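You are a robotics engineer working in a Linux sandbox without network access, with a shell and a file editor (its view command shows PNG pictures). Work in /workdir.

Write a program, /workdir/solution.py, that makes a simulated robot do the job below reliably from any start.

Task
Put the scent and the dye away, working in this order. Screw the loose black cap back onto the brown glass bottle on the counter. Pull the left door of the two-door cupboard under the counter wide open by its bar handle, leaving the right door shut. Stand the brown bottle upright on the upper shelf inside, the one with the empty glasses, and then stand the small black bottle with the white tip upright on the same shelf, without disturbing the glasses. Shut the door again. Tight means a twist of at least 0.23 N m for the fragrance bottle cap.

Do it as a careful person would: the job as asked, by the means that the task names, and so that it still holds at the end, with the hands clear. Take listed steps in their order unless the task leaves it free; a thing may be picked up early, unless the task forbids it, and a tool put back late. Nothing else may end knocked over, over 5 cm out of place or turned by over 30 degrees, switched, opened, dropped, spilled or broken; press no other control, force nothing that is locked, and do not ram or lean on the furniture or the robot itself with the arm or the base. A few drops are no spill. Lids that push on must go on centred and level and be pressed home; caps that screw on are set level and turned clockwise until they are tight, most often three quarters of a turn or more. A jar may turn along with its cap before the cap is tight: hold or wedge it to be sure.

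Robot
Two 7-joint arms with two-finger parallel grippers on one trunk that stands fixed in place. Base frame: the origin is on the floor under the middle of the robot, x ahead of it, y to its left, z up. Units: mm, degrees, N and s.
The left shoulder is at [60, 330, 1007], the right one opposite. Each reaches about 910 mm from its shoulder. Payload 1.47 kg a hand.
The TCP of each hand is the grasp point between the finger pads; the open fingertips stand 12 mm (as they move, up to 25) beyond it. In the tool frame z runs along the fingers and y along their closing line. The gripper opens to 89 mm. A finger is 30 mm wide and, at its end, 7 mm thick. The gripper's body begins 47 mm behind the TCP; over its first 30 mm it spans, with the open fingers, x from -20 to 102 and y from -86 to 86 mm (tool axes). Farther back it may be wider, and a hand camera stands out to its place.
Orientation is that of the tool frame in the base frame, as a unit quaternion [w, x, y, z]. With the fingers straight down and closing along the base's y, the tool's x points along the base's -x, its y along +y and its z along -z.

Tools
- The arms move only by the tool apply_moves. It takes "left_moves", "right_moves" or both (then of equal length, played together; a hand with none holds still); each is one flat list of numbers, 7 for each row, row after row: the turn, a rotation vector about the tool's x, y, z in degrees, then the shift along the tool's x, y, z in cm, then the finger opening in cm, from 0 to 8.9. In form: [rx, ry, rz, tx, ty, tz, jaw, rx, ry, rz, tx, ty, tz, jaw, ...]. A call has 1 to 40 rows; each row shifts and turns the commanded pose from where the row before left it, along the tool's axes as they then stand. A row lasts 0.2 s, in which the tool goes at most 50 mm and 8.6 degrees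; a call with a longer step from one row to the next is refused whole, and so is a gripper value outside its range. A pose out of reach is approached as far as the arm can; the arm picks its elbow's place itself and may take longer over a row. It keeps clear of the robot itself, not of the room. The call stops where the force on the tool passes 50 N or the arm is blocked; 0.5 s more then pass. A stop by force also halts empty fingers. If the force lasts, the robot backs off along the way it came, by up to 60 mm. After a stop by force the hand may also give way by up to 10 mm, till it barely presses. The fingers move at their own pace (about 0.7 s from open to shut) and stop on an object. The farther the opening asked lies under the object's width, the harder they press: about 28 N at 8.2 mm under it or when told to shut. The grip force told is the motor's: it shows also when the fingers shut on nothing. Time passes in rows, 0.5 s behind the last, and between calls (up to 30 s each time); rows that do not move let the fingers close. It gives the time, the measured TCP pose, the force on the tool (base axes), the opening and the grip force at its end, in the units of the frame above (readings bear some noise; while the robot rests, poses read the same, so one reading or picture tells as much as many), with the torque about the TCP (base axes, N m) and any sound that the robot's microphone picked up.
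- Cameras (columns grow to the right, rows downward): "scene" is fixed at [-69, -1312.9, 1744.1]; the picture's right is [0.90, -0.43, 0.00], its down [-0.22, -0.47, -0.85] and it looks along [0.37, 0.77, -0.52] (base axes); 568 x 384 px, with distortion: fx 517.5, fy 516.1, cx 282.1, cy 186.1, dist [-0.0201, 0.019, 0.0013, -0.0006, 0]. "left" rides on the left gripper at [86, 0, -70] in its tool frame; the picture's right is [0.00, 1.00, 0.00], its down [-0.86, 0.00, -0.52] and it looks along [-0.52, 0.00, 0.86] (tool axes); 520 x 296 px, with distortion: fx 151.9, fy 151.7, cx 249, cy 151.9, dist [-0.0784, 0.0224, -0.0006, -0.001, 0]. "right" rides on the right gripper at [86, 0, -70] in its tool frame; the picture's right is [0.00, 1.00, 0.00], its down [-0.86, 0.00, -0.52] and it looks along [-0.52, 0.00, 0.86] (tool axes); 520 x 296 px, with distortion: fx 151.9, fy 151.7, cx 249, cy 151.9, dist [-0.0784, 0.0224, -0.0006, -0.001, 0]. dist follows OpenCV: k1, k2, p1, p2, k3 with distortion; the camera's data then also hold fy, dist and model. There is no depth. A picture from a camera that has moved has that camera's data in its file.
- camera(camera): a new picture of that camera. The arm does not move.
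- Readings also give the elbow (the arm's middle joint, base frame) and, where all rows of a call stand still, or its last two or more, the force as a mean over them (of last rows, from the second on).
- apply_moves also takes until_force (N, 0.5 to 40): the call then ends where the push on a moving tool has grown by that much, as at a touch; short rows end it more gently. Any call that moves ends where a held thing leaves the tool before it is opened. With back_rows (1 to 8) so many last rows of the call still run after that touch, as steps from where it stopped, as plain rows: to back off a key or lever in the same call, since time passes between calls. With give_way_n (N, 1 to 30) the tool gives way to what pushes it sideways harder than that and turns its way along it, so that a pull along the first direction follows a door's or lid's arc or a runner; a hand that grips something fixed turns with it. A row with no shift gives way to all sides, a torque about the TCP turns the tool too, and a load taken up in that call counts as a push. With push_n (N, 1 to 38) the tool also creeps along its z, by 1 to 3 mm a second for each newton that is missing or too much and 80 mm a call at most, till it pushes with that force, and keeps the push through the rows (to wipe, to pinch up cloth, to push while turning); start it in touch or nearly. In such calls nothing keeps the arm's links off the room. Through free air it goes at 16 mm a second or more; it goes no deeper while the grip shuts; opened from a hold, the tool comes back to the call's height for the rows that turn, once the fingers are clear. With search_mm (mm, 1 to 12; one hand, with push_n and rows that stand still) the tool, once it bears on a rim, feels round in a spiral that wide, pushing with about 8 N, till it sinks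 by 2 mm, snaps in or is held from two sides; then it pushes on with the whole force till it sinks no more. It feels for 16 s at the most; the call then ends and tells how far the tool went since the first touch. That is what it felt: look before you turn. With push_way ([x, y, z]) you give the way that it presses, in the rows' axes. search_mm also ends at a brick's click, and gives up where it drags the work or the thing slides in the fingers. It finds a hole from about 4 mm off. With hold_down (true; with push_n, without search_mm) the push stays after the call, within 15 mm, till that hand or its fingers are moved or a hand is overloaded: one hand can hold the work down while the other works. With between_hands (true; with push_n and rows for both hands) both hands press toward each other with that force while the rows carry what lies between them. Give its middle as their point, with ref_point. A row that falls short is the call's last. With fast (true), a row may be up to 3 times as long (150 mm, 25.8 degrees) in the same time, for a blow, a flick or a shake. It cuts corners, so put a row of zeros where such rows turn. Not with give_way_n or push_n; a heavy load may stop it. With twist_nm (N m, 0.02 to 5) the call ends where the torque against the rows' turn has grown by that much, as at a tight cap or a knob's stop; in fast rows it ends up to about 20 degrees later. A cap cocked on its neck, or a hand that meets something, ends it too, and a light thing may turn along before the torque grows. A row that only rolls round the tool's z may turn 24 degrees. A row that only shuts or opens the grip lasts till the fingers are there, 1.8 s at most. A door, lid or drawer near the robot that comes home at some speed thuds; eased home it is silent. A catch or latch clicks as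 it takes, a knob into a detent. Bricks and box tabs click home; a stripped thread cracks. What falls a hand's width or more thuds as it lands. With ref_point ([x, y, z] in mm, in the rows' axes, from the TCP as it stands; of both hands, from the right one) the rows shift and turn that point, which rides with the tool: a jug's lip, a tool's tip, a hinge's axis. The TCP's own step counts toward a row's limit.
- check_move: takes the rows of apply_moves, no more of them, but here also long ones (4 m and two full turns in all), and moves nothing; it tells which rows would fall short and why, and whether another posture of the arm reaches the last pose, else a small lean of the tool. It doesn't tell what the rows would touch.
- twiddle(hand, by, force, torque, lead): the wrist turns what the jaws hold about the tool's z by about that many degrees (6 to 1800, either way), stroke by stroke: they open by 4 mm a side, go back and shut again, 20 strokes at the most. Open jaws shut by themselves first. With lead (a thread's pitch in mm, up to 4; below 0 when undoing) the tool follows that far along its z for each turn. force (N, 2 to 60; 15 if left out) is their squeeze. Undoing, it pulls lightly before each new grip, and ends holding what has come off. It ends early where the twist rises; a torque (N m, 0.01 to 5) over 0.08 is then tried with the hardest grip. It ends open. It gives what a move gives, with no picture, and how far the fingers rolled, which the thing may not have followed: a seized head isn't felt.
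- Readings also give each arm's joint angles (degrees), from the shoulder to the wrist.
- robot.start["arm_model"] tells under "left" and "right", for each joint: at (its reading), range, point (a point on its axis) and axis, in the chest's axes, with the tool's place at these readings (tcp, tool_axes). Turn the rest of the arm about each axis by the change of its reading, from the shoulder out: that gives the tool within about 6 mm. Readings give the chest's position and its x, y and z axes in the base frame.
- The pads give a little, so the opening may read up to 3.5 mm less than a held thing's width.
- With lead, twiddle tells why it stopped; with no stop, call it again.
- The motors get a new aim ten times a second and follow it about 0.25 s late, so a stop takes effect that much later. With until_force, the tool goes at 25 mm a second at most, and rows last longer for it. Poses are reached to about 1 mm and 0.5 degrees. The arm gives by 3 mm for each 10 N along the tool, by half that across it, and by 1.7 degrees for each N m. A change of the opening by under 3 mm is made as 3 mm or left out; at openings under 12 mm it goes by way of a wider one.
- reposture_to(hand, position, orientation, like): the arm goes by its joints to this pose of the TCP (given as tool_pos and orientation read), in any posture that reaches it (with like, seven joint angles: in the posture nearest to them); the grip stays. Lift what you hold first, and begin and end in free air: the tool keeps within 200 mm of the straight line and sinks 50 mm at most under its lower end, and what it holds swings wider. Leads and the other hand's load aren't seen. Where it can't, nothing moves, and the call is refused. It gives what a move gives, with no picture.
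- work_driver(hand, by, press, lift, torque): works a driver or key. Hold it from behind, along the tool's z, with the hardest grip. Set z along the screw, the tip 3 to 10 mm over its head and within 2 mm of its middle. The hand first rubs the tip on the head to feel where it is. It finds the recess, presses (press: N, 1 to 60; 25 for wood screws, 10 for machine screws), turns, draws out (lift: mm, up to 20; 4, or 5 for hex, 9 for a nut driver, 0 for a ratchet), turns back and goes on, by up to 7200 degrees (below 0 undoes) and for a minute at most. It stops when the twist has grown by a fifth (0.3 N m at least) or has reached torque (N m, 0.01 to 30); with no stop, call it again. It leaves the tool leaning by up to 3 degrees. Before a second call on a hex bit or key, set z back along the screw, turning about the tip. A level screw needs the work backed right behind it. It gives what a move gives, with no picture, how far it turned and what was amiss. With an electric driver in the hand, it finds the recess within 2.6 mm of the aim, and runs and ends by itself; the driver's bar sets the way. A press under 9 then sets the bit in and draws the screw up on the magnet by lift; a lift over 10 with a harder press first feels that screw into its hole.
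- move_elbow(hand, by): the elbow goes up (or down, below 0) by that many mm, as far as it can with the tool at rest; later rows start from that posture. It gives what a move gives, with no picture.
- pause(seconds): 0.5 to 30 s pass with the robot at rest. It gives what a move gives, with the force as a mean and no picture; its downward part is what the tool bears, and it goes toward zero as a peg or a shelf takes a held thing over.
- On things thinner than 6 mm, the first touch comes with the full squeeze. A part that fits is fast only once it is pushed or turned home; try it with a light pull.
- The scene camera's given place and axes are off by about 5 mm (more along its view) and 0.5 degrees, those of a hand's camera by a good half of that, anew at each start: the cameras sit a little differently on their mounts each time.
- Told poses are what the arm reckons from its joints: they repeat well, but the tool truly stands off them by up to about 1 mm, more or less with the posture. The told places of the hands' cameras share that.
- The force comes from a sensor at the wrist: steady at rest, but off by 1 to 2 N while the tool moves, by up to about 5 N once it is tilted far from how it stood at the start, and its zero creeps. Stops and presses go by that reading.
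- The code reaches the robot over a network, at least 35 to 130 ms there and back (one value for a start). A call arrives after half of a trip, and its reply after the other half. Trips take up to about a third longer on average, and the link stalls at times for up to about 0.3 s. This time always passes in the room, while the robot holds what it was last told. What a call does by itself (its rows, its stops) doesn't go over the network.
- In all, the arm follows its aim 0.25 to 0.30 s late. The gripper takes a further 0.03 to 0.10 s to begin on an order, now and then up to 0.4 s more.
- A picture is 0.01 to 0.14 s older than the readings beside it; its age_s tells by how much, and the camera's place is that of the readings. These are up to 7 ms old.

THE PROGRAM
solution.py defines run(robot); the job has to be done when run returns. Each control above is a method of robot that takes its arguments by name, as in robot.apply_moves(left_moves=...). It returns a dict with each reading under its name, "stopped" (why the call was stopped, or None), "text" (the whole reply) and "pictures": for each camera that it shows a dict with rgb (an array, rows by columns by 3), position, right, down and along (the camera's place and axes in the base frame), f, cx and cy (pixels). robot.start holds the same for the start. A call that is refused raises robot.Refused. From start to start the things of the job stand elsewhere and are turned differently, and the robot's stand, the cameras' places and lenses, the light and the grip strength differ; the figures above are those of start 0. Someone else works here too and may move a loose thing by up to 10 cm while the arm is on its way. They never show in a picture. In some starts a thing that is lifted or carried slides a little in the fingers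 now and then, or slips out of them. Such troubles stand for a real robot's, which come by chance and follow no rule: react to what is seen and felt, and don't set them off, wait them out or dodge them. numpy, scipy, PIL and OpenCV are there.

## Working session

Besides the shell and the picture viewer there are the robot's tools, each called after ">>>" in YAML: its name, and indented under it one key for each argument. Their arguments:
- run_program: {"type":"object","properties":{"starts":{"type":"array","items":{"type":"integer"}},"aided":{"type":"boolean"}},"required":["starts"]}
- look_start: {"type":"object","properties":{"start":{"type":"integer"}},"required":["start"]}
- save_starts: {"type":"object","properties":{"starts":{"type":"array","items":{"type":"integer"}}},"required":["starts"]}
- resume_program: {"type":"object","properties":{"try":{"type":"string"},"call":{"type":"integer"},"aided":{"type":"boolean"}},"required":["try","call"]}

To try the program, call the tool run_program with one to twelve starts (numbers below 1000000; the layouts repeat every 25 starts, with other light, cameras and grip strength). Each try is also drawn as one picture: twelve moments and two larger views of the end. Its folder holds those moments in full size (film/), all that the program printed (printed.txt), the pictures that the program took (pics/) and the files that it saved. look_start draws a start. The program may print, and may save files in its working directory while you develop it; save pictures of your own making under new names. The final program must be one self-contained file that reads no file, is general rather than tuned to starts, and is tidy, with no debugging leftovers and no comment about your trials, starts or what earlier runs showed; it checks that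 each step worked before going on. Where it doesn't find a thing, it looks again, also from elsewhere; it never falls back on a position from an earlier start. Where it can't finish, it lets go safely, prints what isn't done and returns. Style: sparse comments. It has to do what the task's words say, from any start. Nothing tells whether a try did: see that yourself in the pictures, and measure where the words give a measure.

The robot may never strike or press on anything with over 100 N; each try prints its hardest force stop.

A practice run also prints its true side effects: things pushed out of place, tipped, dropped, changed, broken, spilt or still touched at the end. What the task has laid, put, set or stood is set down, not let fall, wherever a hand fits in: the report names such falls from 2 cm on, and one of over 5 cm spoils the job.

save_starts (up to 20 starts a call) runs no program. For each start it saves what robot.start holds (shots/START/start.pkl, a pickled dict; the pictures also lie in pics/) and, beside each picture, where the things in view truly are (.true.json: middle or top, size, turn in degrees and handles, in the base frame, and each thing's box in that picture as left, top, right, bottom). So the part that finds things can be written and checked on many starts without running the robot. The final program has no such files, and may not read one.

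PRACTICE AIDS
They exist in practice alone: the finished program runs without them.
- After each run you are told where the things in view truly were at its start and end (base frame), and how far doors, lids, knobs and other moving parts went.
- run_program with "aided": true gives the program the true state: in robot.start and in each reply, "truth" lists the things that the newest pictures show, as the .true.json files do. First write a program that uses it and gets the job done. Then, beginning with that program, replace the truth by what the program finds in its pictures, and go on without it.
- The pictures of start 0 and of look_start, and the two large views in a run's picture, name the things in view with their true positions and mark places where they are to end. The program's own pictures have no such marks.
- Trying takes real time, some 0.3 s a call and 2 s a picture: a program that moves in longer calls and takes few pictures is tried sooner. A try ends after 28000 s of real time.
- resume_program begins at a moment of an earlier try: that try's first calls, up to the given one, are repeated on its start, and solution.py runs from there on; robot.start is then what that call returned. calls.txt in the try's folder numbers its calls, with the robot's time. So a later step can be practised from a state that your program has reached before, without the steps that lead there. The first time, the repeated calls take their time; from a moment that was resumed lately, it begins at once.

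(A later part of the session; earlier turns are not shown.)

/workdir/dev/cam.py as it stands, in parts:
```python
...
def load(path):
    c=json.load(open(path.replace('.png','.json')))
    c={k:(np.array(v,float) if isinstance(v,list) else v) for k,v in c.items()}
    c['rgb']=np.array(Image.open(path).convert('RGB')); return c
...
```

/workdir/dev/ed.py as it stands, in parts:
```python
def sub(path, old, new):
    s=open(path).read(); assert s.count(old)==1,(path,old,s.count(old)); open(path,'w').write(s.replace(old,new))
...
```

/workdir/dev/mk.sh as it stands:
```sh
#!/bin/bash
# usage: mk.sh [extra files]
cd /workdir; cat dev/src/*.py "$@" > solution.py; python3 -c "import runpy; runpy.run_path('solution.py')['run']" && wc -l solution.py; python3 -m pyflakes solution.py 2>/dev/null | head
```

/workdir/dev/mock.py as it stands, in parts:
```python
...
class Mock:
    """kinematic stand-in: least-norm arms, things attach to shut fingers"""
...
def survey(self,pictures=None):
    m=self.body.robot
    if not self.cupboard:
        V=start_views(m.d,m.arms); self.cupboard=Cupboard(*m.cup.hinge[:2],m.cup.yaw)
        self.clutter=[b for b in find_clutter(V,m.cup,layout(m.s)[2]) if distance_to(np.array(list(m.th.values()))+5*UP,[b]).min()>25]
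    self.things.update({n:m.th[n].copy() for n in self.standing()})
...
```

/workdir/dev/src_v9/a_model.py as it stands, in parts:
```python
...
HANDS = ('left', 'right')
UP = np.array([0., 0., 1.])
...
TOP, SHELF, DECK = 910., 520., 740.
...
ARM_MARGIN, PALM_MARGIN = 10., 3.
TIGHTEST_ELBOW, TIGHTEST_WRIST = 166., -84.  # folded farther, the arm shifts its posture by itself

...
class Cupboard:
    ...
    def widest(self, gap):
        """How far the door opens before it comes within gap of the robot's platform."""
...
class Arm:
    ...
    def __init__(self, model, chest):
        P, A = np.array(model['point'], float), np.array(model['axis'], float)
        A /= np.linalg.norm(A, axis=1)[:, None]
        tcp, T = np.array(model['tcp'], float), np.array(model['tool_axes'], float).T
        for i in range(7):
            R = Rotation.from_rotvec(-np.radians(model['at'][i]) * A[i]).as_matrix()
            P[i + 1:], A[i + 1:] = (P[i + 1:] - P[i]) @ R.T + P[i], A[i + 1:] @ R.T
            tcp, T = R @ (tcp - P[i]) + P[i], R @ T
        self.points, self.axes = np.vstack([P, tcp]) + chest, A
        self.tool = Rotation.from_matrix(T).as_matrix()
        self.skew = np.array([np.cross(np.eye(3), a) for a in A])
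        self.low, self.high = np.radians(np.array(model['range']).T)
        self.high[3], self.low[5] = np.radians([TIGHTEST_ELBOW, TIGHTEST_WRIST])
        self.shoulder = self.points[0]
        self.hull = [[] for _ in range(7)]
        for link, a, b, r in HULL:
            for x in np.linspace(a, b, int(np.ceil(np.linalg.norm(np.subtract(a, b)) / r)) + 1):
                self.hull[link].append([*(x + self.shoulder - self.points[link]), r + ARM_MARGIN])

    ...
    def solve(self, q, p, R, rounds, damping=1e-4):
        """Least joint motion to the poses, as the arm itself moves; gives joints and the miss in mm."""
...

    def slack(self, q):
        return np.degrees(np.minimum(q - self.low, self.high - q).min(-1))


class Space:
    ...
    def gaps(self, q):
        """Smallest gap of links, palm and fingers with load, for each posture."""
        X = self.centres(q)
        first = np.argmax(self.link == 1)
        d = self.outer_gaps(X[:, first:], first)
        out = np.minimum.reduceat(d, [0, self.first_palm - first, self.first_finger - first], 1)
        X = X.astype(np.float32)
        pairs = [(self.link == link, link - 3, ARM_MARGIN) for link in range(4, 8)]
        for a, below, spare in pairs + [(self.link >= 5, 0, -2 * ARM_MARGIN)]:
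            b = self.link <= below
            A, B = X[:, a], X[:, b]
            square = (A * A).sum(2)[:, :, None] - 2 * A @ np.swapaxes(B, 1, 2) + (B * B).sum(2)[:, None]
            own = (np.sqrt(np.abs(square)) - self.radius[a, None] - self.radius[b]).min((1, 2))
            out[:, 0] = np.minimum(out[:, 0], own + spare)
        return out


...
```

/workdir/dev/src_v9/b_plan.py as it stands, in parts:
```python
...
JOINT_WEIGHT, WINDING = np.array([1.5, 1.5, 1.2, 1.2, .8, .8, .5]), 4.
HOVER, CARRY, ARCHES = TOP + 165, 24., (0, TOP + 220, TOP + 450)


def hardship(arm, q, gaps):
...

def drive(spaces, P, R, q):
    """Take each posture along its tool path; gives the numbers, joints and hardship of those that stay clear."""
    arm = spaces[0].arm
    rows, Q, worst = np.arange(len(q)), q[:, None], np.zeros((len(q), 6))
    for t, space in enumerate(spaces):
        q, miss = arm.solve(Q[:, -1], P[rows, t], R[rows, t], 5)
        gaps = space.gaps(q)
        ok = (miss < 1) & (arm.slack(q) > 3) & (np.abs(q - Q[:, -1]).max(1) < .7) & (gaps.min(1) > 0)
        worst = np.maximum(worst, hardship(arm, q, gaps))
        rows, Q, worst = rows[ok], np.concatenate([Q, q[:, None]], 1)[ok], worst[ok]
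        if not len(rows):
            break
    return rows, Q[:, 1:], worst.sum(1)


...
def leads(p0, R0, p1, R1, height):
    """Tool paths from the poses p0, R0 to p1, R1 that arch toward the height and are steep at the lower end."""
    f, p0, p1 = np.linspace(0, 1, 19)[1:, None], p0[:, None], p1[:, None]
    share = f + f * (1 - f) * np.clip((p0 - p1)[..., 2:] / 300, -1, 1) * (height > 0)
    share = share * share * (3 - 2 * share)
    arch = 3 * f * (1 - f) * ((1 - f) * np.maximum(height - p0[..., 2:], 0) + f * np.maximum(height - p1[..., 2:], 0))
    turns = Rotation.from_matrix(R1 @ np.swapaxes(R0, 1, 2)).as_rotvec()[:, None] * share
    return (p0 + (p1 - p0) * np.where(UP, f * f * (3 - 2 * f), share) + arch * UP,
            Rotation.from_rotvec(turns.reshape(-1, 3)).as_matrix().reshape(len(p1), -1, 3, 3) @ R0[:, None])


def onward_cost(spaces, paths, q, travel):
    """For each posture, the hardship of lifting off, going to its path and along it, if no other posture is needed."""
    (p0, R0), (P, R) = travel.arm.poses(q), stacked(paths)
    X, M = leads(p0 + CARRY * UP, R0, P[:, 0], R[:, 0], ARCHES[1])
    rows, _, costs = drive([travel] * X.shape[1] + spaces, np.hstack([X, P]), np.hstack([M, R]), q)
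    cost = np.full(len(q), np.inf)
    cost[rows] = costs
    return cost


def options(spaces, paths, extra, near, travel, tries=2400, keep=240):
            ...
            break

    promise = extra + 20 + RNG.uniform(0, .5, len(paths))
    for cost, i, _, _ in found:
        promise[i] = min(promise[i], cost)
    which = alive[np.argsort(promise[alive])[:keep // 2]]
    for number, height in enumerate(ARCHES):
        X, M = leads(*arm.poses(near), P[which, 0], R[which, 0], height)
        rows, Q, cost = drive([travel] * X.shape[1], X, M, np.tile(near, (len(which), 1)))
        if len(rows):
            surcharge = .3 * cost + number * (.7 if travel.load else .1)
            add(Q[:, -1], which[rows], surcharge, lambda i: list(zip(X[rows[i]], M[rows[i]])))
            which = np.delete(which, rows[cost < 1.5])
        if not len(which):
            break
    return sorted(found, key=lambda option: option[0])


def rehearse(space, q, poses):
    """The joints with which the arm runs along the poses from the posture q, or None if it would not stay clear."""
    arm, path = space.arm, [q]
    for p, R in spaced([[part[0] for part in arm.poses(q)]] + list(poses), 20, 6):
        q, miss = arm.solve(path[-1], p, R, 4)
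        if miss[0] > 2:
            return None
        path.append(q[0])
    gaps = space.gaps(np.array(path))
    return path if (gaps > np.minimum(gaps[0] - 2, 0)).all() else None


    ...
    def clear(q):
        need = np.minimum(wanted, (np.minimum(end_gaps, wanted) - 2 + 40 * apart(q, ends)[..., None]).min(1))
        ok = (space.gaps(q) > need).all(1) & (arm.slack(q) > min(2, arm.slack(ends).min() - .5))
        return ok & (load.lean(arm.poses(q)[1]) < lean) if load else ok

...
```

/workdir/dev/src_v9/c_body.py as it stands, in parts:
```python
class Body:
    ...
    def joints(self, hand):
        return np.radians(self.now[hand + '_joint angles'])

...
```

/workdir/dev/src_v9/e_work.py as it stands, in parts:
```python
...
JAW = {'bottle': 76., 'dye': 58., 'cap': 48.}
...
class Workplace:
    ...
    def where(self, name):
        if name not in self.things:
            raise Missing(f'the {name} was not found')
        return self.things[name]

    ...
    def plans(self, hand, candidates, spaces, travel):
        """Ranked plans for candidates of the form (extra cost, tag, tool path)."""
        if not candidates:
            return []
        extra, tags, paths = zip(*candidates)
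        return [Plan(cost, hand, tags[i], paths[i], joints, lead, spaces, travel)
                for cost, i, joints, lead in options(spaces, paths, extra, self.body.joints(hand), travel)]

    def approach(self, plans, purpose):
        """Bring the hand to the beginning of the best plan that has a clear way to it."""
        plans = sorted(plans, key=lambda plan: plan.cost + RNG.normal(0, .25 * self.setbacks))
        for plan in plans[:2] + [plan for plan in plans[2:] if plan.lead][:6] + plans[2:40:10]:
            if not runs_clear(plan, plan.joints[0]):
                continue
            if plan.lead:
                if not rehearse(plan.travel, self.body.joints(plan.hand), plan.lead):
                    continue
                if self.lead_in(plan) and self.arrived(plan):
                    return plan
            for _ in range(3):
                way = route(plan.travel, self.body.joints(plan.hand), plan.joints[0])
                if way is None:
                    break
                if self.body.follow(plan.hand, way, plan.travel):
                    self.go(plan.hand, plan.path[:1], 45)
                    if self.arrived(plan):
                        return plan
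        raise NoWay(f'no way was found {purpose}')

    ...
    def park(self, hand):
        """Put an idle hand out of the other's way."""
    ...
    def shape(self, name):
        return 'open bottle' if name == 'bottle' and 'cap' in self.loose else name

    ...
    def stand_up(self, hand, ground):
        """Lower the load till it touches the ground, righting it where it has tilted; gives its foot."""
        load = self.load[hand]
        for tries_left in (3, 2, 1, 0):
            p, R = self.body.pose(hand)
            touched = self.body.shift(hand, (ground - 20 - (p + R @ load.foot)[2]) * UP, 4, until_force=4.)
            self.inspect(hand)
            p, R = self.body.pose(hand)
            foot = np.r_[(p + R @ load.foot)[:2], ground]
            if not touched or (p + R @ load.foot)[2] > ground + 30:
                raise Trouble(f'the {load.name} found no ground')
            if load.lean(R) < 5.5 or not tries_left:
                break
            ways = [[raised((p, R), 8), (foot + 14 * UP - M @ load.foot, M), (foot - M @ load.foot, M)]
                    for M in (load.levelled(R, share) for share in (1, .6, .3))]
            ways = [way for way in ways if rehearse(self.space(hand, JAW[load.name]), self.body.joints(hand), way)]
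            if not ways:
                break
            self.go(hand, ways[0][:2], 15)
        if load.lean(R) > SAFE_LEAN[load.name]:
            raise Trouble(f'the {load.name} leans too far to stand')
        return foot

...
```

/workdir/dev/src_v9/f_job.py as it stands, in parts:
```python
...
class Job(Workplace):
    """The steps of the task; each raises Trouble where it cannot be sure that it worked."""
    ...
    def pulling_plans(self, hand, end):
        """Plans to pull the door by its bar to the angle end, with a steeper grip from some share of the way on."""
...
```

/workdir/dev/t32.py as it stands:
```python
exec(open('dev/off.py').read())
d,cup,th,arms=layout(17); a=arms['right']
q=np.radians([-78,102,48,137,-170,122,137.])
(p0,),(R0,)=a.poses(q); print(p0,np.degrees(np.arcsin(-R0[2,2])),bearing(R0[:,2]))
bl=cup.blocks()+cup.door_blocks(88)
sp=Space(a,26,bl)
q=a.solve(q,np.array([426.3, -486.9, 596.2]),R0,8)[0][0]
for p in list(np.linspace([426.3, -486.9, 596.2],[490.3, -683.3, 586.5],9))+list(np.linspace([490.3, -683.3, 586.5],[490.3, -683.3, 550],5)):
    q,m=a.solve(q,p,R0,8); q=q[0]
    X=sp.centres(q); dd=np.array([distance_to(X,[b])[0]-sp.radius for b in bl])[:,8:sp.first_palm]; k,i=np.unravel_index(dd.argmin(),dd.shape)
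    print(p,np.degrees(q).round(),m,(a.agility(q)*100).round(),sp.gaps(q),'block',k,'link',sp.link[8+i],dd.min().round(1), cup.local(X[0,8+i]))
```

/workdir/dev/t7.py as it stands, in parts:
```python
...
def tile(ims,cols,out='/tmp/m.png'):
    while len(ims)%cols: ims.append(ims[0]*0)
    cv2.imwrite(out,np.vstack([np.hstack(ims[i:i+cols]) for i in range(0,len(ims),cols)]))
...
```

```bash
cd /workdir; cat dev/ed.py; python3 - <<'EOF'
exec(open('dev/ed.py').read())
sub(A,"TIGHTEST_ELBOW, TIGHTEST_WRIST = 166., -84.  # folded farther, the arm shifts its posture by itself",
"LIMIT_ROOM = (11, 11, 11, 15, 11, 11, 0)  # nearer to its joint limits, the arm shifts its posture by itself")
sub(A,"""        self.low, self.high = np.radians(np.array(model['range']).T)
        self.high[3], self.low[5] = np.radians([TIGHTEST_ELBOW, TIGHTEST_WRIST])
""","""        self.low, self.high = np.radians(np.array(model['range']).T + np.outer((1, -1), LIMIT_ROOM))
""")
sub(B,"""HOVER, CARRY, ARCHES = TOP + 165, 24., (0, TOP + 220, TOP + 450)
""","""HOVER, CARRY, ARCHES = TOP + 165, 24., (0, TOP + 220, TOP + 450)
LEAD_POSES, TRAVEL_ROOM = 18, np.array([0., 8., 12.])  # for links, palm and fingers
""")
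sub(B,'''def drive(spaces, P, R, q):
    """Take each posture along its tool path; gives the numbers, joints and hardship of those that stay clear."""
    arm = spaces[0].arm
    rows, Q, worst = np.arange(len(q)), q[:, None], np.zeros((len(q), 6))
    for t, space in enumerate(spaces):
        q, miss = arm.solve(Q[:, -1], P[rows, t], R[rows, t], 5)
        gaps = space.gaps(q)
        ok = (miss < 1) & (arm.slack(q) > 3) & (np.abs(q - Q[:, -1]).max(1) < .7) & (gaps.min(1) > 0)
''','''def travel_room(count):
    """The gaps to keep at each of so many poses of a fast move; they dwindle toward its ends."""
    steps = np.arange(count)
    return np.minimum(np.minimum(steps, steps[::-1]) / 4, 1)[:, None] * TRAVEL_ROOM


def drive(spaces, P, R, q, travel=None):
    """Take each posture along its tool path; gives the numbers, joints and hardship of those that stay clear.

    With a travel space, the paths begin with a lead through that space."""
    stages = [(travel, room) for room in travel_room(LEAD_POSES) if travel] + [(space, 0) for space in spaces]
    arm = stages[0][0].arm
    rows, Q, worst = np.arange(len(q)), q[:, None], np.zeros((len(q), 6))
    for t, (space, room) in enumerate(stages):
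        q, miss = arm.solve(Q[:, -1], P[rows, t], R[rows, t], 5)
        gaps = space.gaps(q)
        ok = (miss < 1) & (arm.slack(q) > 3) & (np.abs(q - Q[:, -1]).max(1) < .7) & (gaps > room).all(1)
''')
sub(B,"np.linspace(0, 1, 19)[1:, None]","np.linspace(0, 1, LEAD_POSES + 1)[1:, None]")
sub(B,"drive([travel] * X.shape[1] + spaces, np.hstack([X, P]), np.hstack([M, R]), q)","drive(spaces, np.hstack([X, P]), np.hstack([M, R]), q, travel)")
sub(B,"drive([travel] * X.shape[1], X, M, np.tile(near, (len(which), 1)))","drive([], X, M, np.tile(near, (len(which), 1)), travel)")
sub(B,'''def rehearse(space, q, poses):
    """The joints with which the arm runs along the poses from the posture q, or None if it would not stay clear."""
''','''def rehearse(space, q, poses, fast=True):
    """Whether the arm stays clear when it runs along the poses from the posture q."""
''')
sub(B,'''        if miss[0] > 2:
            return None
        path.append(q[0])
    gaps = space.gaps(np.array(path))
    return path if (gaps > np.minimum(gaps[0] - 2, 0)).all() else None
''','''        if miss[0] > 2:
            return False
        path.append(q[0])
    gaps = space.gaps(np.array(path))
    return (gaps > np.minimum(gaps[0] - 2, 0) + .7 * fast * travel_room(len(path))).all()
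''')
sub(E,"""            ways = [way for way in ways if rehearse(self.space(hand, JAW[load.name]), self.body.joints(hand), way)]
""","""            space = self.space(hand, JAW[load.name])
            ways = [way for way in ways if rehearse(space, self.body.joints(hand), way, False)]
""")
EOF
grep -n "rehearse\|drive(" dev/src/*.py | cut -c1-170; dev/mk.sh
```

```text
def sub(path, old, new):
    s=open(path).read(); assert s.count(old)==1,(path,old,s.count(old)); open(path,'w').write(s.replace(old,new))
A,B,C,D,E,F=['dev/src/'+n for n in ('a_model.py','b_plan.py','c_body.py','d_sight.py','e_work.py','f_job.py')]
dev/src/b_plan.py:22:def drive(spaces, P, R, q, travel=None):
dev/src/b_plan.py:59:    rows, _, costs = drive(spaces, np.hstack([X, P]), np.hstack([M, R]), q, travel)
dev/src/b_plan.py:84:        rows, Q, cost = drive(spaces, P[which], R[which], q)
dev/src/b_plan.py:112:        rows, Q, cost = drive([], X, M, np.tile(near, (len(which), 1)), travel)
dev/src/b_plan.py:122:def rehearse(space, q, poses, fast=True):
dev/src/e_work.py:177:                if not rehearse(plan.travel, self.body.joints(plan.hand), plan.lead):
dev/src/e_work.py:195:            if piece[0] and not rehearse(plan.travel, self.body.joints(plan.hand), poses[piece[0]:]):
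dev/src/e_work.py:384:            ways = [way for way in ways if rehearse(space, self.body.joints(hand), way, False)]
2140 solution.py
```

```bash
cd /workdir; python3 - <<'EOF'
exec(open('dev/ed.py').read())
sub(E,"""        for plan in plans[:2] + [plan for plan in plans[2:] if plan.lead][:6] + plans[2:40:10]:
""","""        routed = [plan._replace(lead=None) for plan in plans[:40:10]]
        for plan in plans[:2] + [plan for plan in plans[2:] if plan.lead][:6] + routed:
""")
EOF
export OMP_NUM_THREADS=1 OPENBLAS_NUM_THREADS=1; cp /tmp/mockA.txt /tmp/mockA0.txt; cp /tmp/mockB.txt /tmp/mockB0.txt; (python3 dev/mock.py 17 7 5 13 0 1 2 3 4 6 8 9 > /tmp/mockA.txt 2>&1 &) ; (python3 dev/mock.py 10 23 11 12 14 15 16 18 19 20 21 22 24 > /tmp/mockB.txt 2>&1 &); sleep 570; cat /tmp/mockA.txt /tmp/mockB.txt | cut -c1-260
```

```text
17 Done.  sim 329 calls 177 rep 25 pics 31 door 88/0 gap (10.7, 54, 1) lean 28 cpu 120 [0] to set the bottle down:4.6 fetch-bottle [70] to set the bottle down:5.3 [38] [42] to the bottle:10.4 to set the bottle down:5.1 [60] to the dye:8.2 to set the dye down:5
7 Done.  sim 304 calls 173 rep 28 pics 26 door 71/0 gap (2.3, 52, 1) lean 26 cpu 93 [0] fetch-bottle [70] [30] [59] to the bottle:8.3 to set the bottle down:4.8 [45] to the dye:8.1 to set the dye down:6.1 [63] [37]
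5 Done.  sim 458 calls 245 rep 34 pics 32 door 82/0 gap (3.7, 183, 1) lean 5 cpu 165 [0] to set the bottle down:4.3 fetch-bottle fetch-cap [85] to the other hand:8.8 to set the bottle down:5.0 [46] to the handle:4.5 [211] [46] [28] [42]
13 Done.  sim 275 calls 150 rep 17 pics 26 door 71/0 gap (2.3, 49, 1) lean 20 cpu 63 [0] fetch-bottle [67] [26] [60] to the bottle:6.8 to set the bottle down:5.0 [41] to the dye:8.0 to set the dye down:5.7 [60] [21]
0 Done.  sim 261 calls 151 rep 15 pics 31 door 88/0 gap (9.8, 56, 1) lean 0 cpu 67 [0] fetch-bottle [71] [40] [51] to the bottle:4.1 to set the bottle down:4.3 [26] [51] [21]
10 Done.  sim 250 calls 142 rep 12 pics 26 door 71/0 gap (2.3, 52, 1) lean 27 cpu 101 [0] fetch-bottle [68] [30] [34] to the bottle:6.3 to set the bottle down:5.0 [48] to the dye:6.8 to set the dye down:5.6 [51] [21]
23 Done.  sim 218 calls 120 rep 3 pics 26 door 71/0 gap (2.3, 51, 1) lean 0 cpu 102 [0] fetch-bottle [70] [28] [44] to the bottle:6.1 to set the bottle down:6.5 [28] to the dye:6.3 to set the dye down:5.1 [26] [21]
11 Done.  sim 244 calls 136 rep 10 pics 26 door 88/0 gap (2.4, 53, 1) lean 0 cpu 95 [0] fetch-bottle [74] [28] [47] [35] to the dye:4.3 [39] [21]
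12 Done.  sim 213 calls 117 rep 0 pics 20 door 88/0 gap (2.3, 51, 1) lean 0 cpu 65 [0] fetch-cap [67] [30] [42] [27] [25] [22]
14 Done.  sim 265 calls 147 rep 10 pics 27 door 88/0 gap (5.4, 66, 1) lean 0 cpu 58 [0] fetch-bottle fetch-cap [96] [31] [51] [24] [40] [22]
15 Done.  sim 203 calls 115 rep 0 pics 25 door 88/0 gap (5.3, 51, 1) lean 0 cpu 66 [0] fetch-cap [66] [34] [31] [25] [26] [22]
16 Done.  sim 240 calls 135 rep 6 pics 27 door 88/0 gap (5.3, 62, 1) lean 0 cpu 72 [0] fetch-bottle fetch-cap [84] [31] [52] [27] [24] [22]
```

```bash
cd /workdir; pkill -f mock.py; cat dev/t21.py; sed -n 60,120p dev/mock.py
```

```text
# shelving plans per layout: link gaps
src=open('dev/mock.py').read().split('for st in map')[0]; exec(src)
import os
if os.environ.get('W'): TIGHTEST_WRIST=float(os.environ['W'])
for st in map(int,sys.argv[1:]):
    m=Mock(st); m.s=st; j=Job(m); j.survey(); j.door=min(j.cupboard.widest(-6),87.4); j.things={}
    hands=sorted(HANDS, key=lambda hand: j.reach_of(hand, j.cupboard.at(0, -DOOR_WIDTH, 0)))
    hand=hands[0]; j.park(OTHER[hand]); print('layout',st,hand,'yaw',j.cupboard.yaw,'door',j.door)
    for name in ('bottle','dye'):
        for pitch in SIDE_PITCHES:
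            P=j.shelving_plans(hand,held(name,pitch),aim(0,pitch))
            G=np.array([np.min([s.gaps(q)[0] for s,q in zip(p.spaces,p.joints)],0) for p in P])
            if len(P):
                b=np.argsort(-G[:,0])[0]
                print(f'  {name} {pitch} n{len(P)} best cost {P[0].cost:.1f} gaps {G[0].round()} {j.cupboard.local(P[0].tag)[:2].round()} q {np.degrees(P[0].joints[6]).round()}| roomiest {G[b].round()} cost {P[b].cost:.1f} {j.cupboard.local(P[b].tag)[:2].round()} q {np.degrees(P[b].joints[6]).round()}')
            else: print('  ',name,pitch,'none')
        j.things['bottle']=j.cupboard.at(90,-315,SHELF)
            if until_force and s.held[h]:
                n=s.held[h][0]
                if n=='bar': hit=s.door>s.cup.widest(-1)
                else:
                    f=s.th[n]; hit=f[2]<(SHELF if f[2]<700 else TOP+90 if n=='cap' and np.linalg.norm((f-s.th['bottle'])[:2])<8 else TOP)+1
                if hit: stop='force'; break
        if push_n: s.th.pop('cap'); s.held[h]=None; s.capped=True
        if twist_nm: stop='torque'; s.tq=.5
        return s.reply(stop)
    def reposture_to(s,hand,position,orientation,like):
        s.q[hand]=np.radians(like); s.t+=1.1; s.rep+=1; s.carry(hand); return s.reply()
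    def pause(s,seconds): s.t+=seconds; return s.reply()
def survey(self,pictures=None):
    m=self.body.robot
    if not self.cupboard:
        V=start_views(m.d,m.arms); self.cupboard=Cupboard(*m.cup.hinge[:2],m.cup.yaw)
        self.clutter=[b for b in find_clutter(V,m.cup,layout(m.s)[2]) if distance_to(np.array(list(m.th.values()))+5*UP,[b]).min()>25]
    self.things.update({n:m.th[n].copy() for n in self.standing()})
def look(self,hand,wanted,again=True): self.body.robot.pics+=1; return True
def see(self,hand): self.body.robot.pics+=1; return True
Job.survey,Job.look,Job.see_handles=survey,look,see
find_cupboard=lambda v:None
SLIP=float(os.environ.get('S',0))
class Eye:
    def __init__(s,j,h): s.j,s.h=j,h; j.body.robot.pics+=1
    def find_upright(s,*a): return np.zeros(3),1.
    def fit_outline(s,*a):
        L,m=s.j.load[s.h],s.j.body.robot; x=getattr(L,'x',np.zeros(4))
        if RNG.random()<SLIP*(.3 if not hasattr(L,'x') else 1):
            x=x+(RNG.uniform(2,8),RNG.uniform(0,8)*(L.gripped[1][0]>.3),0,0); f,u=L.slid(x); m.held[s.h]=(L.name,f,u); m.carry(s.h); m.notes.append(f'slip{x[0]:.0f}/{x[1]:.0f}')
        L.x=x; return x,1.
Job.view=lambda self,h,pictures=None: Eye(self,h)
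_att=Job.attempt; _app=Job.approach; _fetch=Job.fetch
def attempt(self,action,*a):
    m=self.body.robot; t=m.t; r=_att(self,action,*a); m.notes.append(f'[{m.t-t:.0f}]'); return r
def approach(self,plans,purpose):
    m=self.body.robot; t=m.t; p=_app(self,plans,purpose)
    if VERB: print(f'   {p.hand} {purpose} n{len(plans)} cost {p.cost:.1f} lead {bool(p.lead)} dt {m.t-t:.0f} tag {np.round(p.tag) if p.tag is not None else ""} q {np.degrees(p.joints[0]).round()} #{m.n}')
    if p.cost>4: m.notes.append(f'{purpose}:{p.cost:.1f}')
    return p
def fetch(self,name,merit):
    _fetch(self,name,merit); self.body.robot.notes.append(f'fetch-{name}')
Job.attempt,Job.approach,Job.fetch=attempt,approach,fetch
VERB=os.environ.get('V'); JIT=int(os.environ.get('J',0))
for st in map(int,sys.argv[1:]):
    RNG=np.random.default_rng(int(os.environ.get("R",1))) if os.environ.get("R") else RNG; m=Mock(st,JIT); m.s=st; t=time.time()
    import io,contextlib
    buf=io.StringIO()
    try:
        with contextlib.redirect_stdout(sys.stdout if VERB else buf): run(m)
    except Exception: traceback.print_exc()
    print(st,buf.getvalue().replace('\n',' '),f'sim {m.t:.0f} calls {m.n} rep {m.rep} pics {m.pics} door {m.maxdoor:.0f}/{m.door:.0f} gap {m.gap} lean {m.lean:.0f} cpu {time.time()-t:.0f}',*m.notes[:22],flush=True)
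```

```bash
cd /workdir; python3 - <<'EOF'
exec(open('dev/ed.py').read())
sub(B,'''    """Tool paths from the poses p0, R0 to p1, R1 that arch toward the height and are steep at the lower end."""
    f, p0, p1 = np.linspace(0, 1, LEAD_POSES + 1)[1:, None], p0[:, None], p1[:, None]
    share = f + f * (1 - f) * np.clip((p0 - p1)[..., 2:] / 300, -1, 1) * (height > 0)
    share = share * share * (3 - 2 * share)
''','''    """Tool paths from the poses p0, R0 to p1, R1 that arch toward the height and stay behind the lower end."""
    f, p0, p1 = np.linspace(0, 1, LEAD_POSES + 1)[1:, None], p0[:, None], p1[:, None]
    steep = f * (1 - f) * np.clip((p0 - p1)[..., 2:] / 300, -1, 1) * (height > 0)
    share = (f + steep) ** 2 * (3 - 2 * (f + steep))
    back = BULGE * np.where(steep > 0, -steep * R1[:, None, :, 2], steep * R0[:, None, :, 2]) * (1, 1, 0)
''')
sub(B,"+ arch * UP,","+ arch * UP + back,")
sub(B,"LEAD_POSES, TRAVEL_ROOM = 18, np.array([0., 8., 12.])","import os\nBULGE=float(os.environ.get('BU',120))\nLEAD_POSES, TRAVEL_ROOM = 18, np.array(eval(os.environ.get('TR','[0., 8., 12.]')))")
EOF
export OMP_NUM_THREADS=1 OPENBLAS_NUM_THREADS=1
(BU=140 python3 dev/mock.py 7 13 10 23 > /tmp/v1.txt 2>&1 &) ; (BU=0 TR='[0,3,6]' python3 dev/mock.py 7 13 10 23 > /tmp/v2.txt 2>&1 &); sleep 330; while pgrep -f mock.py >/dev/null; do sleep 5; done; cut -c1-260 /tmp/v1.txt /tmp/v2.txt; grep -hE "^(7|13|10|23) " /tmp/mockA0.txt /tmp/mockB0.txt | cut -c1-260
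```

```text
7 Done.  sim 244 calls 137 rep 11 pics 26 door 71/0 gap (2.3, 52, 1) lean 0 cpu 72 [0] fetch-bottle [70] [30] [59] to the bottle:4.9 [24] to the dye:6.1 [41] [21]
13 Done.  sim 250 calls 142 rep 15 pics 26 door 71/0 gap (2.2, 129, 0) lean 0 cpu 82 [0] fetch-bottle [67] [26] [56] to the bottle:4.7 [27] to the dye:6.9 to set the dye down:5.9 [52] [22]
10 Done.  sim 210 calls 122 rep 4 pics 26 door 71/0 gap (2.3, 52, 1) lean 0 cpu 97 [0] fetch-bottle [68] [30] [33] to the bottle:4.2 [34] [25] [20]
23 Done.  sim 244 calls 136 rep 11 pics 26 door 71/0 gap (2.3, 51, 1) lean 0 cpu 108 [0] fetch-bottle [70] [28] [44] [27] to the dye:4.7 [40] [35]
7 Done.  sim 232 calls 133 rep 9 pics 26 door 71/0 gap (2.3, 52, 1) lean 0 cpu 75 [0] fetch-bottle [70] [30] [59] to the bottle:5.1 to set the bottle down:6.0 [26] to the dye:5.0 to set the dye down:5.3 [26] [21]
13 Done.  sim 260 calls 140 rep 11 pics 26 door 71/0 gap (2.3, 49, 1) lean 0 cpu 81 [0] fetch-bottle [67] [26] [58] to the bottle:5.2 to set the bottle down:5.8 [25] to the dye:5.3 to set the dye down:4.3 [42] [43]
10 Done.  sim 212 calls 121 rep 3 pics 26 door 71/0 gap (2.3, 52, 1) lean 0 cpu 93 [0] fetch-bottle [68] [30] [34] to the bottle:4.3 to set the bottle down:5.2 [25] to the dye:4.3 [35] [21]
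23 Done.  sim 211 calls 117 rep 2 pics 26 door 71/0 gap (2.3, 51, 1) lean 0 cpu 97 [0] fetch-bottle [70] [28] [42] [25] to the dye:4.5 to set the dye down:4.1 [25] [20]
7 Done.  sim 292 calls 164 rep 25 pics 26 door 71/0 gap (2.3, 53, 1) lean 0 cpu 63 [0] fetch-bottle [73] [30] [61] to the bottle:4.8 [27] to the dye:5.7 to set the dye down:4.3 [50] [51]
13 Done.  sim 240 calls 135 rep 11 pics 26 door 71/0 gap (2.3, 49, 1) lean 0 cpu 80 [0] fetch-bottle [67] [26] [58] to the bottle:4.7 to set the bottle down:4.5 [29] to the dye:5.1 to set the dye down:4.8 [42] [19]
10 Done.  sim 230 calls 134 rep 11 pics 26 door 71/0 gap (2.3, 52, 1) lean 0 cpu 78 [0] fetch-bottle [68] [30] [34] to the bottle:4.5 [33] to the dye:4.8 to set the dye down:4.4 [44] [21]
23 Done.  sim 212 calls 118 rep 2 pics 26 door 71/0 gap (2.3, 51, 1) lean 0 cpu 94 [0] fetch-bottle [70] [28] [41] [27] to the dye:4.2 to set the dye down:4.3 [25] [21]
```

```bash
cd /workdir; python3 - <<'EOF'
exec(open('dev/ed.py').read())
sub(B,"import os\nBULGE=float(os.environ.get('BU',120))\nLEAD_POSES, TRAVEL_ROOM = 18, np.array(eval(os.environ.get('TR','[0., 8., 12.]')))","LEAD_POSES, TRAVEL_ROOM = 18, np.array([0., 8., 12.])")
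sub(B,"back = BULGE * np.where(steep > 0, -steep * R1[:, None, :, 2], steep * R0[:, None, :, 2]) * (1, 1, 0)","back = steep * np.where(steep > 0, -R1[:, None, :, 2], R0[:, None, :, 2]) * (140, 140, 0)")
EOF
sed -n 1,62p dev/src/b_plan.py | tail -22
export OMP_NUM_THREADS=1 OPENBLAS_NUM_THREADS=1; (python3 dev/mock.py 17 5 0 1 2 3 4 6 8 9 > /tmp/mockA.txt 2>&1 &) ; (python3 dev/mock.py 21 11 12 14 15 16 18 19 20 22 24 > /tmp/mockB.txt 2>&1 &); sleep 560; cat /tmp/mockA.txt /tmp/mockB.txt | cut -c1-260
```

```text
    return np.array([[p for p, _ in path] for path in paths]), np.array([[R for _, R in path] for path in paths])


def leads(p0, R0, p1, R1, height):
    """Tool paths from the poses p0, R0 to p1, R1 that arch toward the height and stay behind the lower end."""
    f, p0, p1 = np.linspace(0, 1, LEAD_POSES + 1)[1:, None], p0[:, None], p1[:, None]
    steep = f * (1 - f) * np.clip((p0 - p1)[..., 2:] / 300, -1, 1) * (height > 0)
    share = (f + steep) ** 2 * (3 - 2 * (f + steep))
    back = steep * np.where(steep > 0, -R1[:, None, :, 2], R0[:, None, :, 2]) * (140, 140, 0)
    arch = 3 * f * (1 - f) * ((1 - f) * np.maximum(height - p0[..., 2:], 0) + f * np.maximum(height - p1[..., 2:], 0))
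    turns = Rotation.from_matrix(R1 @ np.swapaxes(R0, 1, 2)).as_rotvec()[:, None] * share
    return (p0 + (p1 - p0) * np.where(UP, f * f * (3 - 2 * f), share) + arch * UP + back,
            Rotation.from_rotvec(turns.reshape(-1, 3)).as_matrix().reshape(len(p1), -1, 3, 3) @ R0[:, None])


def onward_cost(spaces, paths, q, travel):
    """For each posture, the hardship of lifting off, going to its path and along it, if no other posture is needed."""
    (p0, R0), (P, R) = travel.arm.poses(q), stacked(paths)
    X, M = leads(p0 + CARRY * UP, R0, P[:, 0], R[:, 0], ARCHES[1])
    rows, _, costs = drive(spaces, np.hstack([X, P]), np.hstack([M, R]), q, travel)
    cost = np.full(len(q), np.inf)
    cost[rows] = costs
17 Done.  sim 253 calls 139 rep 9 pics 31 door 88/0 gap (6.8, 108, 0) lean 0 cpu 109 [0] to set the bottle down:4.6 fetch-bottle [70] to set the bottle down:5.3 [38] [41] to the bottle:8.4 to set the bottle down:6.2 [40] to the dye:4.3 [25] [39]
5 Done.  sim 494 calls 255 rep 38 pics 32 door 82/0 gap (3.7, 196, 1) lean 4 cpu 210 [0] to set the bottle down:4.3 fetch-bottle fetch-cap [85] to the other hand:8.8 to set the bottle down:5.0 [46] to the handle:4.5 [249] [43] [27] [44]
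0 Done.  sim 235 calls 136 rep 8 pics 31 door 88/0 gap (3.7, 133, 1) lean 0 cpu 83 [0] fetch-bottle [71] [40] [56] [25] [22] [21]
1 Done.  sim 235 calls 133 rep 5 pics 27 door 88/0 gap (5.4, 61, 1) lean 0 cpu 91 [0] fetch-bottle fetch-cap [84] [31] [49] [25] [23] [22]
21 Done.  sim 251 calls 142 rep 1 pics 27 door 88/0 gap (2.3, 59, 1) lean 0 cpu 152 [0] fetch-bottle fetch-cap [80] [27] [55] [30] [24] [34]
11 Done.  sim 248 calls 140 rep 12 pics 26 door 88/0 gap (2.4, 53, 1) lean 0 cpu 91 [0] fetch-bottle [74] [28] [50] [25] [50] [21]
12 Done.  sim 213 calls 118 rep 1 pics 20 door 88/0 gap (2.3, 51, 1) lean 0 cpu 80 [0] fetch-cap [67] [30] [42] [28] [24] [22]
14 Done.  sim 260 calls 148 rep 10 pics 27 door 88/0 gap (5.4, 66, 1) lean 0 cpu 86 [0] fetch-bottle fetch-cap [96] [31] [53] [35] [24] [22]
15 Done.  sim 199 calls 114 rep 0 pics 25 door 88/0 gap (5.3, 51, 1) lean 0 cpu 86 [0] fetch-cap [66] [34] [31] [24] [23] [22]
```

```bash
cd /workdir; export OMP_NUM_THREADS=1 OPENBLAS_NUM_THREADS=1; V=1 python3 dev/mock.py 5 | cut -c1-200; grep -h "to the handle\|to the door" runs/0[45689]*_start{5,30,55,80,105,130,205,230,305,330,405,505}/log.txt 2>/dev/null | cut -c1-150 | tail -20
```

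```text
   right to park the right hand n302 cost 0.3 lead True dt 4 tag  q [  30.  -35.  -19.   97.  -12.  116. -121.] #2
   left to the bottle n236 cost 1.3 lead True dt 7 tag 28 q [-42.  36.  57.  87. -96.  70.  98.] #5
   left to set the bottle down n311 cost 4.3 lead True dt 1 tag [674. 462. 910.] q [-33.  37.  52.  96. -90.  90. 121.] #10
   left to the cap n247 cost 1.4 lead True dt 4 tag 62 q [-40.  46.  74.  71. -65.  74.  50.] #16
   left to set the cap down n344 cost 2.6 lead True dt 5 tag [561. 575. 910.] q [-98.  29.  88. 117. -63.  57.  81.] #22
   left to the bottle n227 cost 1.7 lead True dt 2 tag -90 q [-37.  49.  66.  44. -46. 105.  49.] #27
   left to the cap n229 cost 1.2 lead True dt 1 tag 90 q [-69.  26.  60.  77. -22.  89. 123.] #35
   left to the neck n112 cost 0.8 lead True dt 1 tag 93.0 q [-38.  48.  64.  47. -43. 103.  49.] #43
   left to the cap n252 cost 0.7 lead True dt 1 tag  q [ -37.   56.   85.   40.  -63.  112. -144.] #57
   left to the other hand n44 cost 8.8 lead False dt 17 tag  q [-43.  10.  46.  95.  -7.  78. 122.] #67
   right to hold the bottle n34 cost 1.7 lead True dt 5 tag [82. 13. 42.] q [  44.   17.  -10.   97.   97.   48. -110.] #69
   left to set the bottle down n344 cost 5.0 lead True dt 1 tag [628. 444. 910.] q [-45.  28.  48.  76. -20.  85.  49.] #78
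   right to park the right hand n328 cost 0.5 lead True dt 6 tag  q [ 19. -33. -14.  97.  -8. 115. -37.] #85
   left to park the left hand n340 cost 0.5 lead True dt 4 tag  q [-61. -37.  24.  96.  16. 118.  17.] #87
   left to the handle n43 cost 2.9 lead False dt 23 tag [  0.   1. 180.  42.  88. 819.   0.] q [  5.  46.  39.  92.  96. -74. 124.] #98
   left to park the left hand n240 cost 1.7 lead False dt 26 tag  q [-55. -36.  22.  97.  14. 117.  20.] #121
   left to the handle n10 cost 3.5 lead False dt 26 tag [-45.   1.   0.  40.  40. 765.   0.] q [ -95.   21.   32.  155. -143.  -48.   17.] #131
   left to park the left hand n241 cost 1.7 lead False dt 28 tag  q [-22. -47.  10. 112.  -1.  96.  26.] #150
   left to the handle n26 cost 3.8 lead False dt 26 tag [-45.   1.   0.  40.  40. 765.   0.] q [ -57.   21.  -11.  150. -143.  -60.    4.] #163
   left to park the left hand n240 cost 1.6 lead False dt 22 tag  q [ -7. -45.   5. 112.  -9.  97.  35.] #178
   left to the handle n38 cost 4.5 lead True dt 7 tag [-45.   1. 180.  20.  20. 765.   0.] q [-19.  26. -49. 147.  40.  93.  -6.] #181
   left to the bottle n316 cost 2.7 lead False dt 25 tag 20 q [ 44.  -1. -27. 121. -78.  71. 117.] #199
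   left to set the bottle down n230 cost 2.2 lead True dt 6 tag [632. 582. 520.] q [ 39.  78. -16.  79. -49.  70. 150.] #206
   left to the dye n251 cost 2.0 lead True dt 6 tag 28 q [ 20.  33. -30.  78. -49.  66.  97.] #214
   left to set the dye down n217 cost 1.8 lead True dt 7 tag [667. 504. 520.] q [ 43.  72. -16.  87. -52.  59. 150.] #221
   left to the door n38 cost 3.0 lead False dt 29 tag [   0.    0.  180.   88.   38. -200.] q [  62.   21. -103.  142. -149.  -45.  -57.] #240
Done.
5  sim 460 calls 244 rep 33 pics 32 door 82/0 gap (1.8, 241, 1) lean 4 cpu 321 [0] to set the bottle down:4.3 fetch-bottle fetch-cap [85] to the other hand:8.8 to set the bottle down:5.0 [46] to the h
  > left to the door n40 cost 2.8 lead False tag [   0.    0.  180.   88.   38. -200.] q [  57.   34. -104.  145. -135.  -53.  -72.] dev 2.4
  > right to the handle n14 cost 1.9 lead True tag [  0.   1.   0.  42.  88. 819.   0.] q [ 40.  46.   5.  84. -18.   1.  14.] dev 4.7
  > left to the handle n36 cost 3.7 lead True tag [-45.   1. 180.  20.  20. 765.   0.] q [-68.  18.  -2. 147.  28.  84.   7.] dev 1.8
  > left to the door n36 cost 3.0 lead False tag [   0.    0.  180.   70.   15. -200.] q [ -82.  -20.   27.  159. -134.  -34.  -86.] dev 3.7
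  > left to the handle n25 cost 2.3 lead True tag [  0.   1.   0.  33.  88. 819.   0.] q [ 86.  40. -68. 125. -44.  27. 113.] dev 6.4
  > left to the handle n7 cost 3.8 lead False tag [-45.   1.   0.  20.  20. 765.   0.] q [  56.  -72. -124.  139.  170.  -48.   60.] dev 4.3
  > left to the handle n25 cost 3.5 lead False tag [-45.   1.   0.  40.  40. 765.   0.] q [ 48. -68. -94. 149. 153. -53.  93.] dev 1.1
  > left to the handle n19 cost 4.1 lead False tag [-45.   1. 180.  40.  40. 765.   0.] q [  50.  -60. -101.  144.  160.  -57. -103.] dev 4.4
  > left to the door n37 cost 2.8 lead False tag [   0    1  180   70   38 -200] q [  32.   31.  -96.  148. -123.  -63. -156.] dev 4.3
  > left to the door n310 cost 0.9 lead True tag [  30.    0.  180.   50.   15. -200.] q [ 86.  52. -70. 140. -35.  24. -55.] dev 0.7
  > right to the handle n15 cost 1.8 lead True tag [  0.   1.   0.  42.  88. 819.   0.] q [ 39.  46.   5.  85. -21.   1.  17.] dev 6.0
  > left to the door n34 cost 2.6 lead False tag [   0.    0.  180.   88.   15. -200.] q [-115.  -18.   77.  142. -153.  -44.  -51.] dev 1.7
  > right to the handle n13 cost 2.0 lead True tag [  0.   1.   0.  42.  88. 819.   0.] q [ 41.  46.   3.  85. -19.   1.  16.] dev 4.2
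  > left to the door n32 cost 2.9 lead False tag [   0    1  180   88   15 -200] q [-87. -60.  61. 162.  56.  70.  60.] dev 2.3
  > right to the handle n11 cost 1.9 lead True tag [  0.   1.   0.  42.  88. 819.   0.] q [ 40.  47.   4.  84. -17.   2.  13.] dev 3.7
  > right to the handle n10 cost 2.2 lead True tag [  0.   1.   0.  42.  88. 819.   0.] q [ 42.  47.   3.  84. -19.   2.  16.] dev 0.6
  > left to the door n32 cost 2.5 lead False tag [   0.    0.  180.   88.   15. -200.] q [-116.  -19.   78.  142. -151.  -45.  -52.] dev 2.6
  > right to the handle n28 cost 2.1 lead True tag [  0.   1.   0.  42.  88. 819.   0.] q [ 41.  46.   3.  85. -19.   1.  16.] dev 5.0
  > left to the handle n26 cost 4.8 lead False tag [-45.   1.   0.  40.  40. 765.   0.] q [ -85.   24.   19.  144. -157.  -58.   16.] dev 3.9
  > left to the door n32 cost 2.7 lead True tag [   0    1    0   88   15 -200] q [-130.  104.  111.  160.  -74.  108.  -19.] dev 3.7
```

```bash
cd /workdir; cat > dev/t34.py <<'EOF'
src=open('dev/mock.py').read().split('for st in map')[0]; exec(src)
for st in map(int,sys.argv[1:]):
    m=Mock(st); m.s=st; j=Job(m); j.survey(); j.things.pop('cap'); j.loose.remove('cap')
    goal=min(j.cupboard.widest(-6),88); print('layout',st,'goal',goal)
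    for h in HANDS: j.park(h)
    for h in HANDS:
        for share in (1,.93,.75):
            for rep in range(2 if share>.9 else 1):
                t=time.time(); P=j.pulling_plans(h,goal*share)
                print(h,share,len(P),f'{time.time()-t:.0f}s',[(round(p.cost,1),bool(p.lead)) for p in sorted(P,key=lambda p:p.cost)[:4]], *[(tuple(p.tag),np.degrees(p.joints[0]).round()) for p in sorted(P,key=lambda p:p.cost)[:1]])
EOF
export OMP_NUM_THREADS=1 OPENBLAS_NUM_THREADS=1; python3 dev/t34.py 5 | cut -c1-220; cat /tmp/mockA.txt /tmp/mockB.txt | cut -c1-200 | tail -n +5
```

```text
layout 5 goal 88
left 1 0 8s []
left 1 0 9s []
left 0.93 0 8s []
left 0.93 0 8s []
left 0.75 51 15s [(np.float64(2.9), False), (np.float64(2.9), False), (np.float64(3.0), False), (np.float64(3.0), False)] ((0, 1, 180, 33, 88, 819, 0.4), array([-99., -33., 119., 124., -55.,  32., -60.]))
right 1 5 3s [(np.float64(4.6), False), (np.float64(4.6), False), (np.float64(4.7), False), (np.float64(4.8), False)] ((0, 1, 180, 33, 88, 819, 0.4), array([  -5.,   86.,   83.,   86., -132.,   42., -121.]))
right 1 2 3s [(np.float64(4.7), False), (np.float64(4.8), False)] ((0, 1, 180, 33, 88, 819, 0.4), array([  -6.,   95.,   90.,   87., -137.,   47., -127.]))
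right 0.93 13 5s [(np.float64(3.5), False), (np.float64(3.7), False), (np.float64(3.7), False), (np.float64(3.7), False)] ((0, 1, 180, 33, 88, 819, 0.4), array([  -4.,   81.,   77.,   85., -129.,   38., -117.]))
right 0.93 19 5s [(np.float64(3.7), False), (np.float64(3.8), False), (np.float64(3.8), False), (np.float64(3.8), False)] ((0, 1, 180, 42, 88, 819, 0.4), array([  -0.,   85.,   87.,   79., -117.,   50., -134.]))
right 0.75 28 7s [(np.float64(2.7), True), (np.float64(2.8), False), (np.float64(2.8), False), (np.float64(2.8), False)] ((0, 1, 180, 24, 75, 819, 0.4), array([  66.,   58.,  -35.,   93.,  -19.,  -36., -138.]))
2 Done.  sim 197 calls 111 rep 5 pics 19 door 88/0 gap (5.4, 40, 1) lean 0 cpu 95 [0] [49] [30] [48] [25] [24] [22]
3 Done.  sim 251 calls 148 rep 14 pics 27 door 88/0 gap (2.3, 60, 1) lean 0 cpu 169 [0] fetch-bottle fetch-cap [83] [29] [47] [26] [23] [43]
4 Done.  sim 219 calls 125 rep 6 pics 26 door 88/0 gap (2.3, 52, 1) lean 0 cpu 136 [0] fetch-bottle [70] [29] [50] [24] [24] [22]
21 Done.  sim 251 calls 142 rep 1 pics 27 door 88/0 gap (2.3, 59, 1) lean 0 cpu 152 [0] fetch-bottle fetch-cap [80] [27] [55] [30] [24] [34]
11 Done.  sim 248 calls 140 rep 12 pics 26 door 88/0 gap (2.4, 53, 1) lean 0 cpu 91 [0] fetch-bottle [74] [28] [50] [25] [50] [21]
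12 Done.  sim 213 calls 118 rep 1 pics 20 door 88/0 gap (2.3, 51, 1) lean 0 cpu 80 [0] fetch-cap [67] [30] [42] [28] [24] [22]
14 Done.  sim 260 calls 148 rep 10 pics 27 door 88/0 gap (5.4, 66, 1) lean 0 cpu 86 [0] fetch-bottle fetch-cap [96] [31] [53] [35] [24] [22]
15 Done.  sim 199 calls 114 rep 0 pics 25 door 88/0 gap (5.3, 51, 1) lean 0 cpu 86 [0] fetch-cap [66] [34] [31] [24] [23] [22]
16 Done.  sim 237 calls 135 rep 6 pics 27 door 88/0 gap (5.3, 62, 1) lean 0 cpu 115 [0] fetch-bottle fetch-cap [84] [31] [51] [25] [24] [22]
18 Done.  sim 232 calls 133 rep 5 pics 27 door 88/0 gap (5.4, 62, 1) lean 0 cpu 154 [0] fetch-bottle fetch-cap [84] [31] [48] [25] [23] [22]
19 Done.  sim 239 calls 140 rep 6 pics 32 door 88/0 gap (5.3, 63, 1) lean 0 cpu 144 [0] to set the bottle down:4.7 fetch-bottle fetch-cap [78] to set the bottle down:6.7 [37] [53] [26] [23] [21]
```

```bash
cd /workdir; pkill -f mock.py; python3 - <<'EOF'
exec(open('dev/ed.py').read())
sub(A,"LIMIT_ROOM = (11, 11, 11, 15, 11, 11, 0)  # nearer to its joint limits, the arm shifts its posture by itself",
"TIGHTEST_ELBOW, TIGHTEST_WRIST, LIMIT_ZONE = 166., -84., 14.  # beyond these, the arm shifts its posture by itself")
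sub(A,"""        self.low, self.high = np.radians(np.array(model['range']).T + np.outer((1, -1), LIMIT_ROOM))
""","""        self.low, self.high = np.radians(np.array(model['range']).T)
        self.high[3], self.low[5] = np.radians([TIGHTEST_ELBOW, TIGHTEST_WRIST])
""")
sub(A,"""    def slack(self, q):
        return np.degrees(np.minimum(q - self.low, self.high - q).min(-1))
""","""    def slack(self, q, joints=range(7)):
        return np.degrees(np.minimum(q - self.low, self.high - q)[..., joints].min(-1))
""")
sub(A,"""        X = X.astype(np.float32)
        pairs =""","""        out[:, 0] -= 2.5 * np.maximum(LIMIT_ZONE - self.arm.slack(q, (0, 1, 2, 4)), 0)
        X = X.astype(np.float32)
        pairs =""")
EOF
export OMP_NUM_THREADS=1 OPENBLAS_NUM_THREADS=1; (python3 dev/t32.py | cut -c1-150 > /tmp/x.txt &);  python3 dev/t34.py 5 | cut -c1-250; cat /tmp/x.txt | tail -4
```

```text
layout 5 goal 88
left 1 0 5s []
left 1 0 6s []
left 0.93 0 6s []
left 0.93 5 12s [(np.float64(5.4), False), (np.float64(5.5), False), (np.float64(5.5), False), (np.float64(5.6), False)] ((-45, 1, 180, 40, 52, 765, 0.4), array([ -82.,   68.,   82.,  141., -137.,   50.,  -94.]))
left 0.75 59 12s [(np.float64(2.9), False), (np.float64(2.9), False), (np.float64(2.9), False), (np.float64(2.9), False)] ((0, 1, 180, 24, 88, 819, 0.4), array([-101.,  -36.,  126.,  123.,  -67.,   40.,  -44.]))
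right 1 0 2s []
right 1 3 3s [(np.float64(4.3), False), (np.float64(4.4), False), (np.float64(4.6), False)] ((0, 1, 180, 33, 88, 819, 0.4), array([  -5.,   85.,   82.,   86., -132.,   41., -120.]))
right 0.93 19 3s [(np.float64(3.0), False), (np.float64(3.2), False), (np.float64(3.2), False), (np.float64(3.3), False)] ((0, 1, 0, 33, 88, 819, 0.4), array([  -6.,   94.,   90.,   87., -137.,   47.,   53.]))
right 0.93 15 3s [(np.float64(2.9), False), (np.float64(2.9), False), (np.float64(3.1), False), (np.float64(3.2), False)] ((0, 1, 0, 33, 88, 819, 0.4), array([  -4.,   82.,   79.,   85., -130.,   39.,   62.]))
right 0.75 49 4s [(np.float64(1.9), True), (np.float64(2.3), True), (np.float64(2.4), False), (np.float64(2.4), False)] ((0, 1, 180, 42, 75, 819, 0.4), array([  35.,   47.,   10.,   82.,  -40.,    4., -148.]))
[ 490.3 -683.3  577.4] [ -86.   94.   50.  114. -170.   89.  129.] [0.] [53.] [[-10.6  42.7  34.7]] block 0 link 3 11.9 [-108.9 -484.2  873.2]
[ 490.3 -683.3  568.2] [ -86.   95.   49.  113. -171.   88.  130.] [0.] [53.] [[-12.4  34.9  25.7]] block 0 link 3 11.5 [-108.5 -482.6  866.6]
[ 490.3 -683.3  559.1] [ -85.   96.   48.  111. -171.   88.  130.] [0.] [53.] [[-14.4  25.9  16.6]] block 4 link 3 10.9 [-110.3 -443.   831.1]
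[ 490.3 -683.3  550. ] [ -84.   97.   48.  110. -172.   87.  130.] [0.] [53.] [[-16.3  16.9   7.4]] block 4 link 3 10.4 [-110.1 -441.5  824.1]
```

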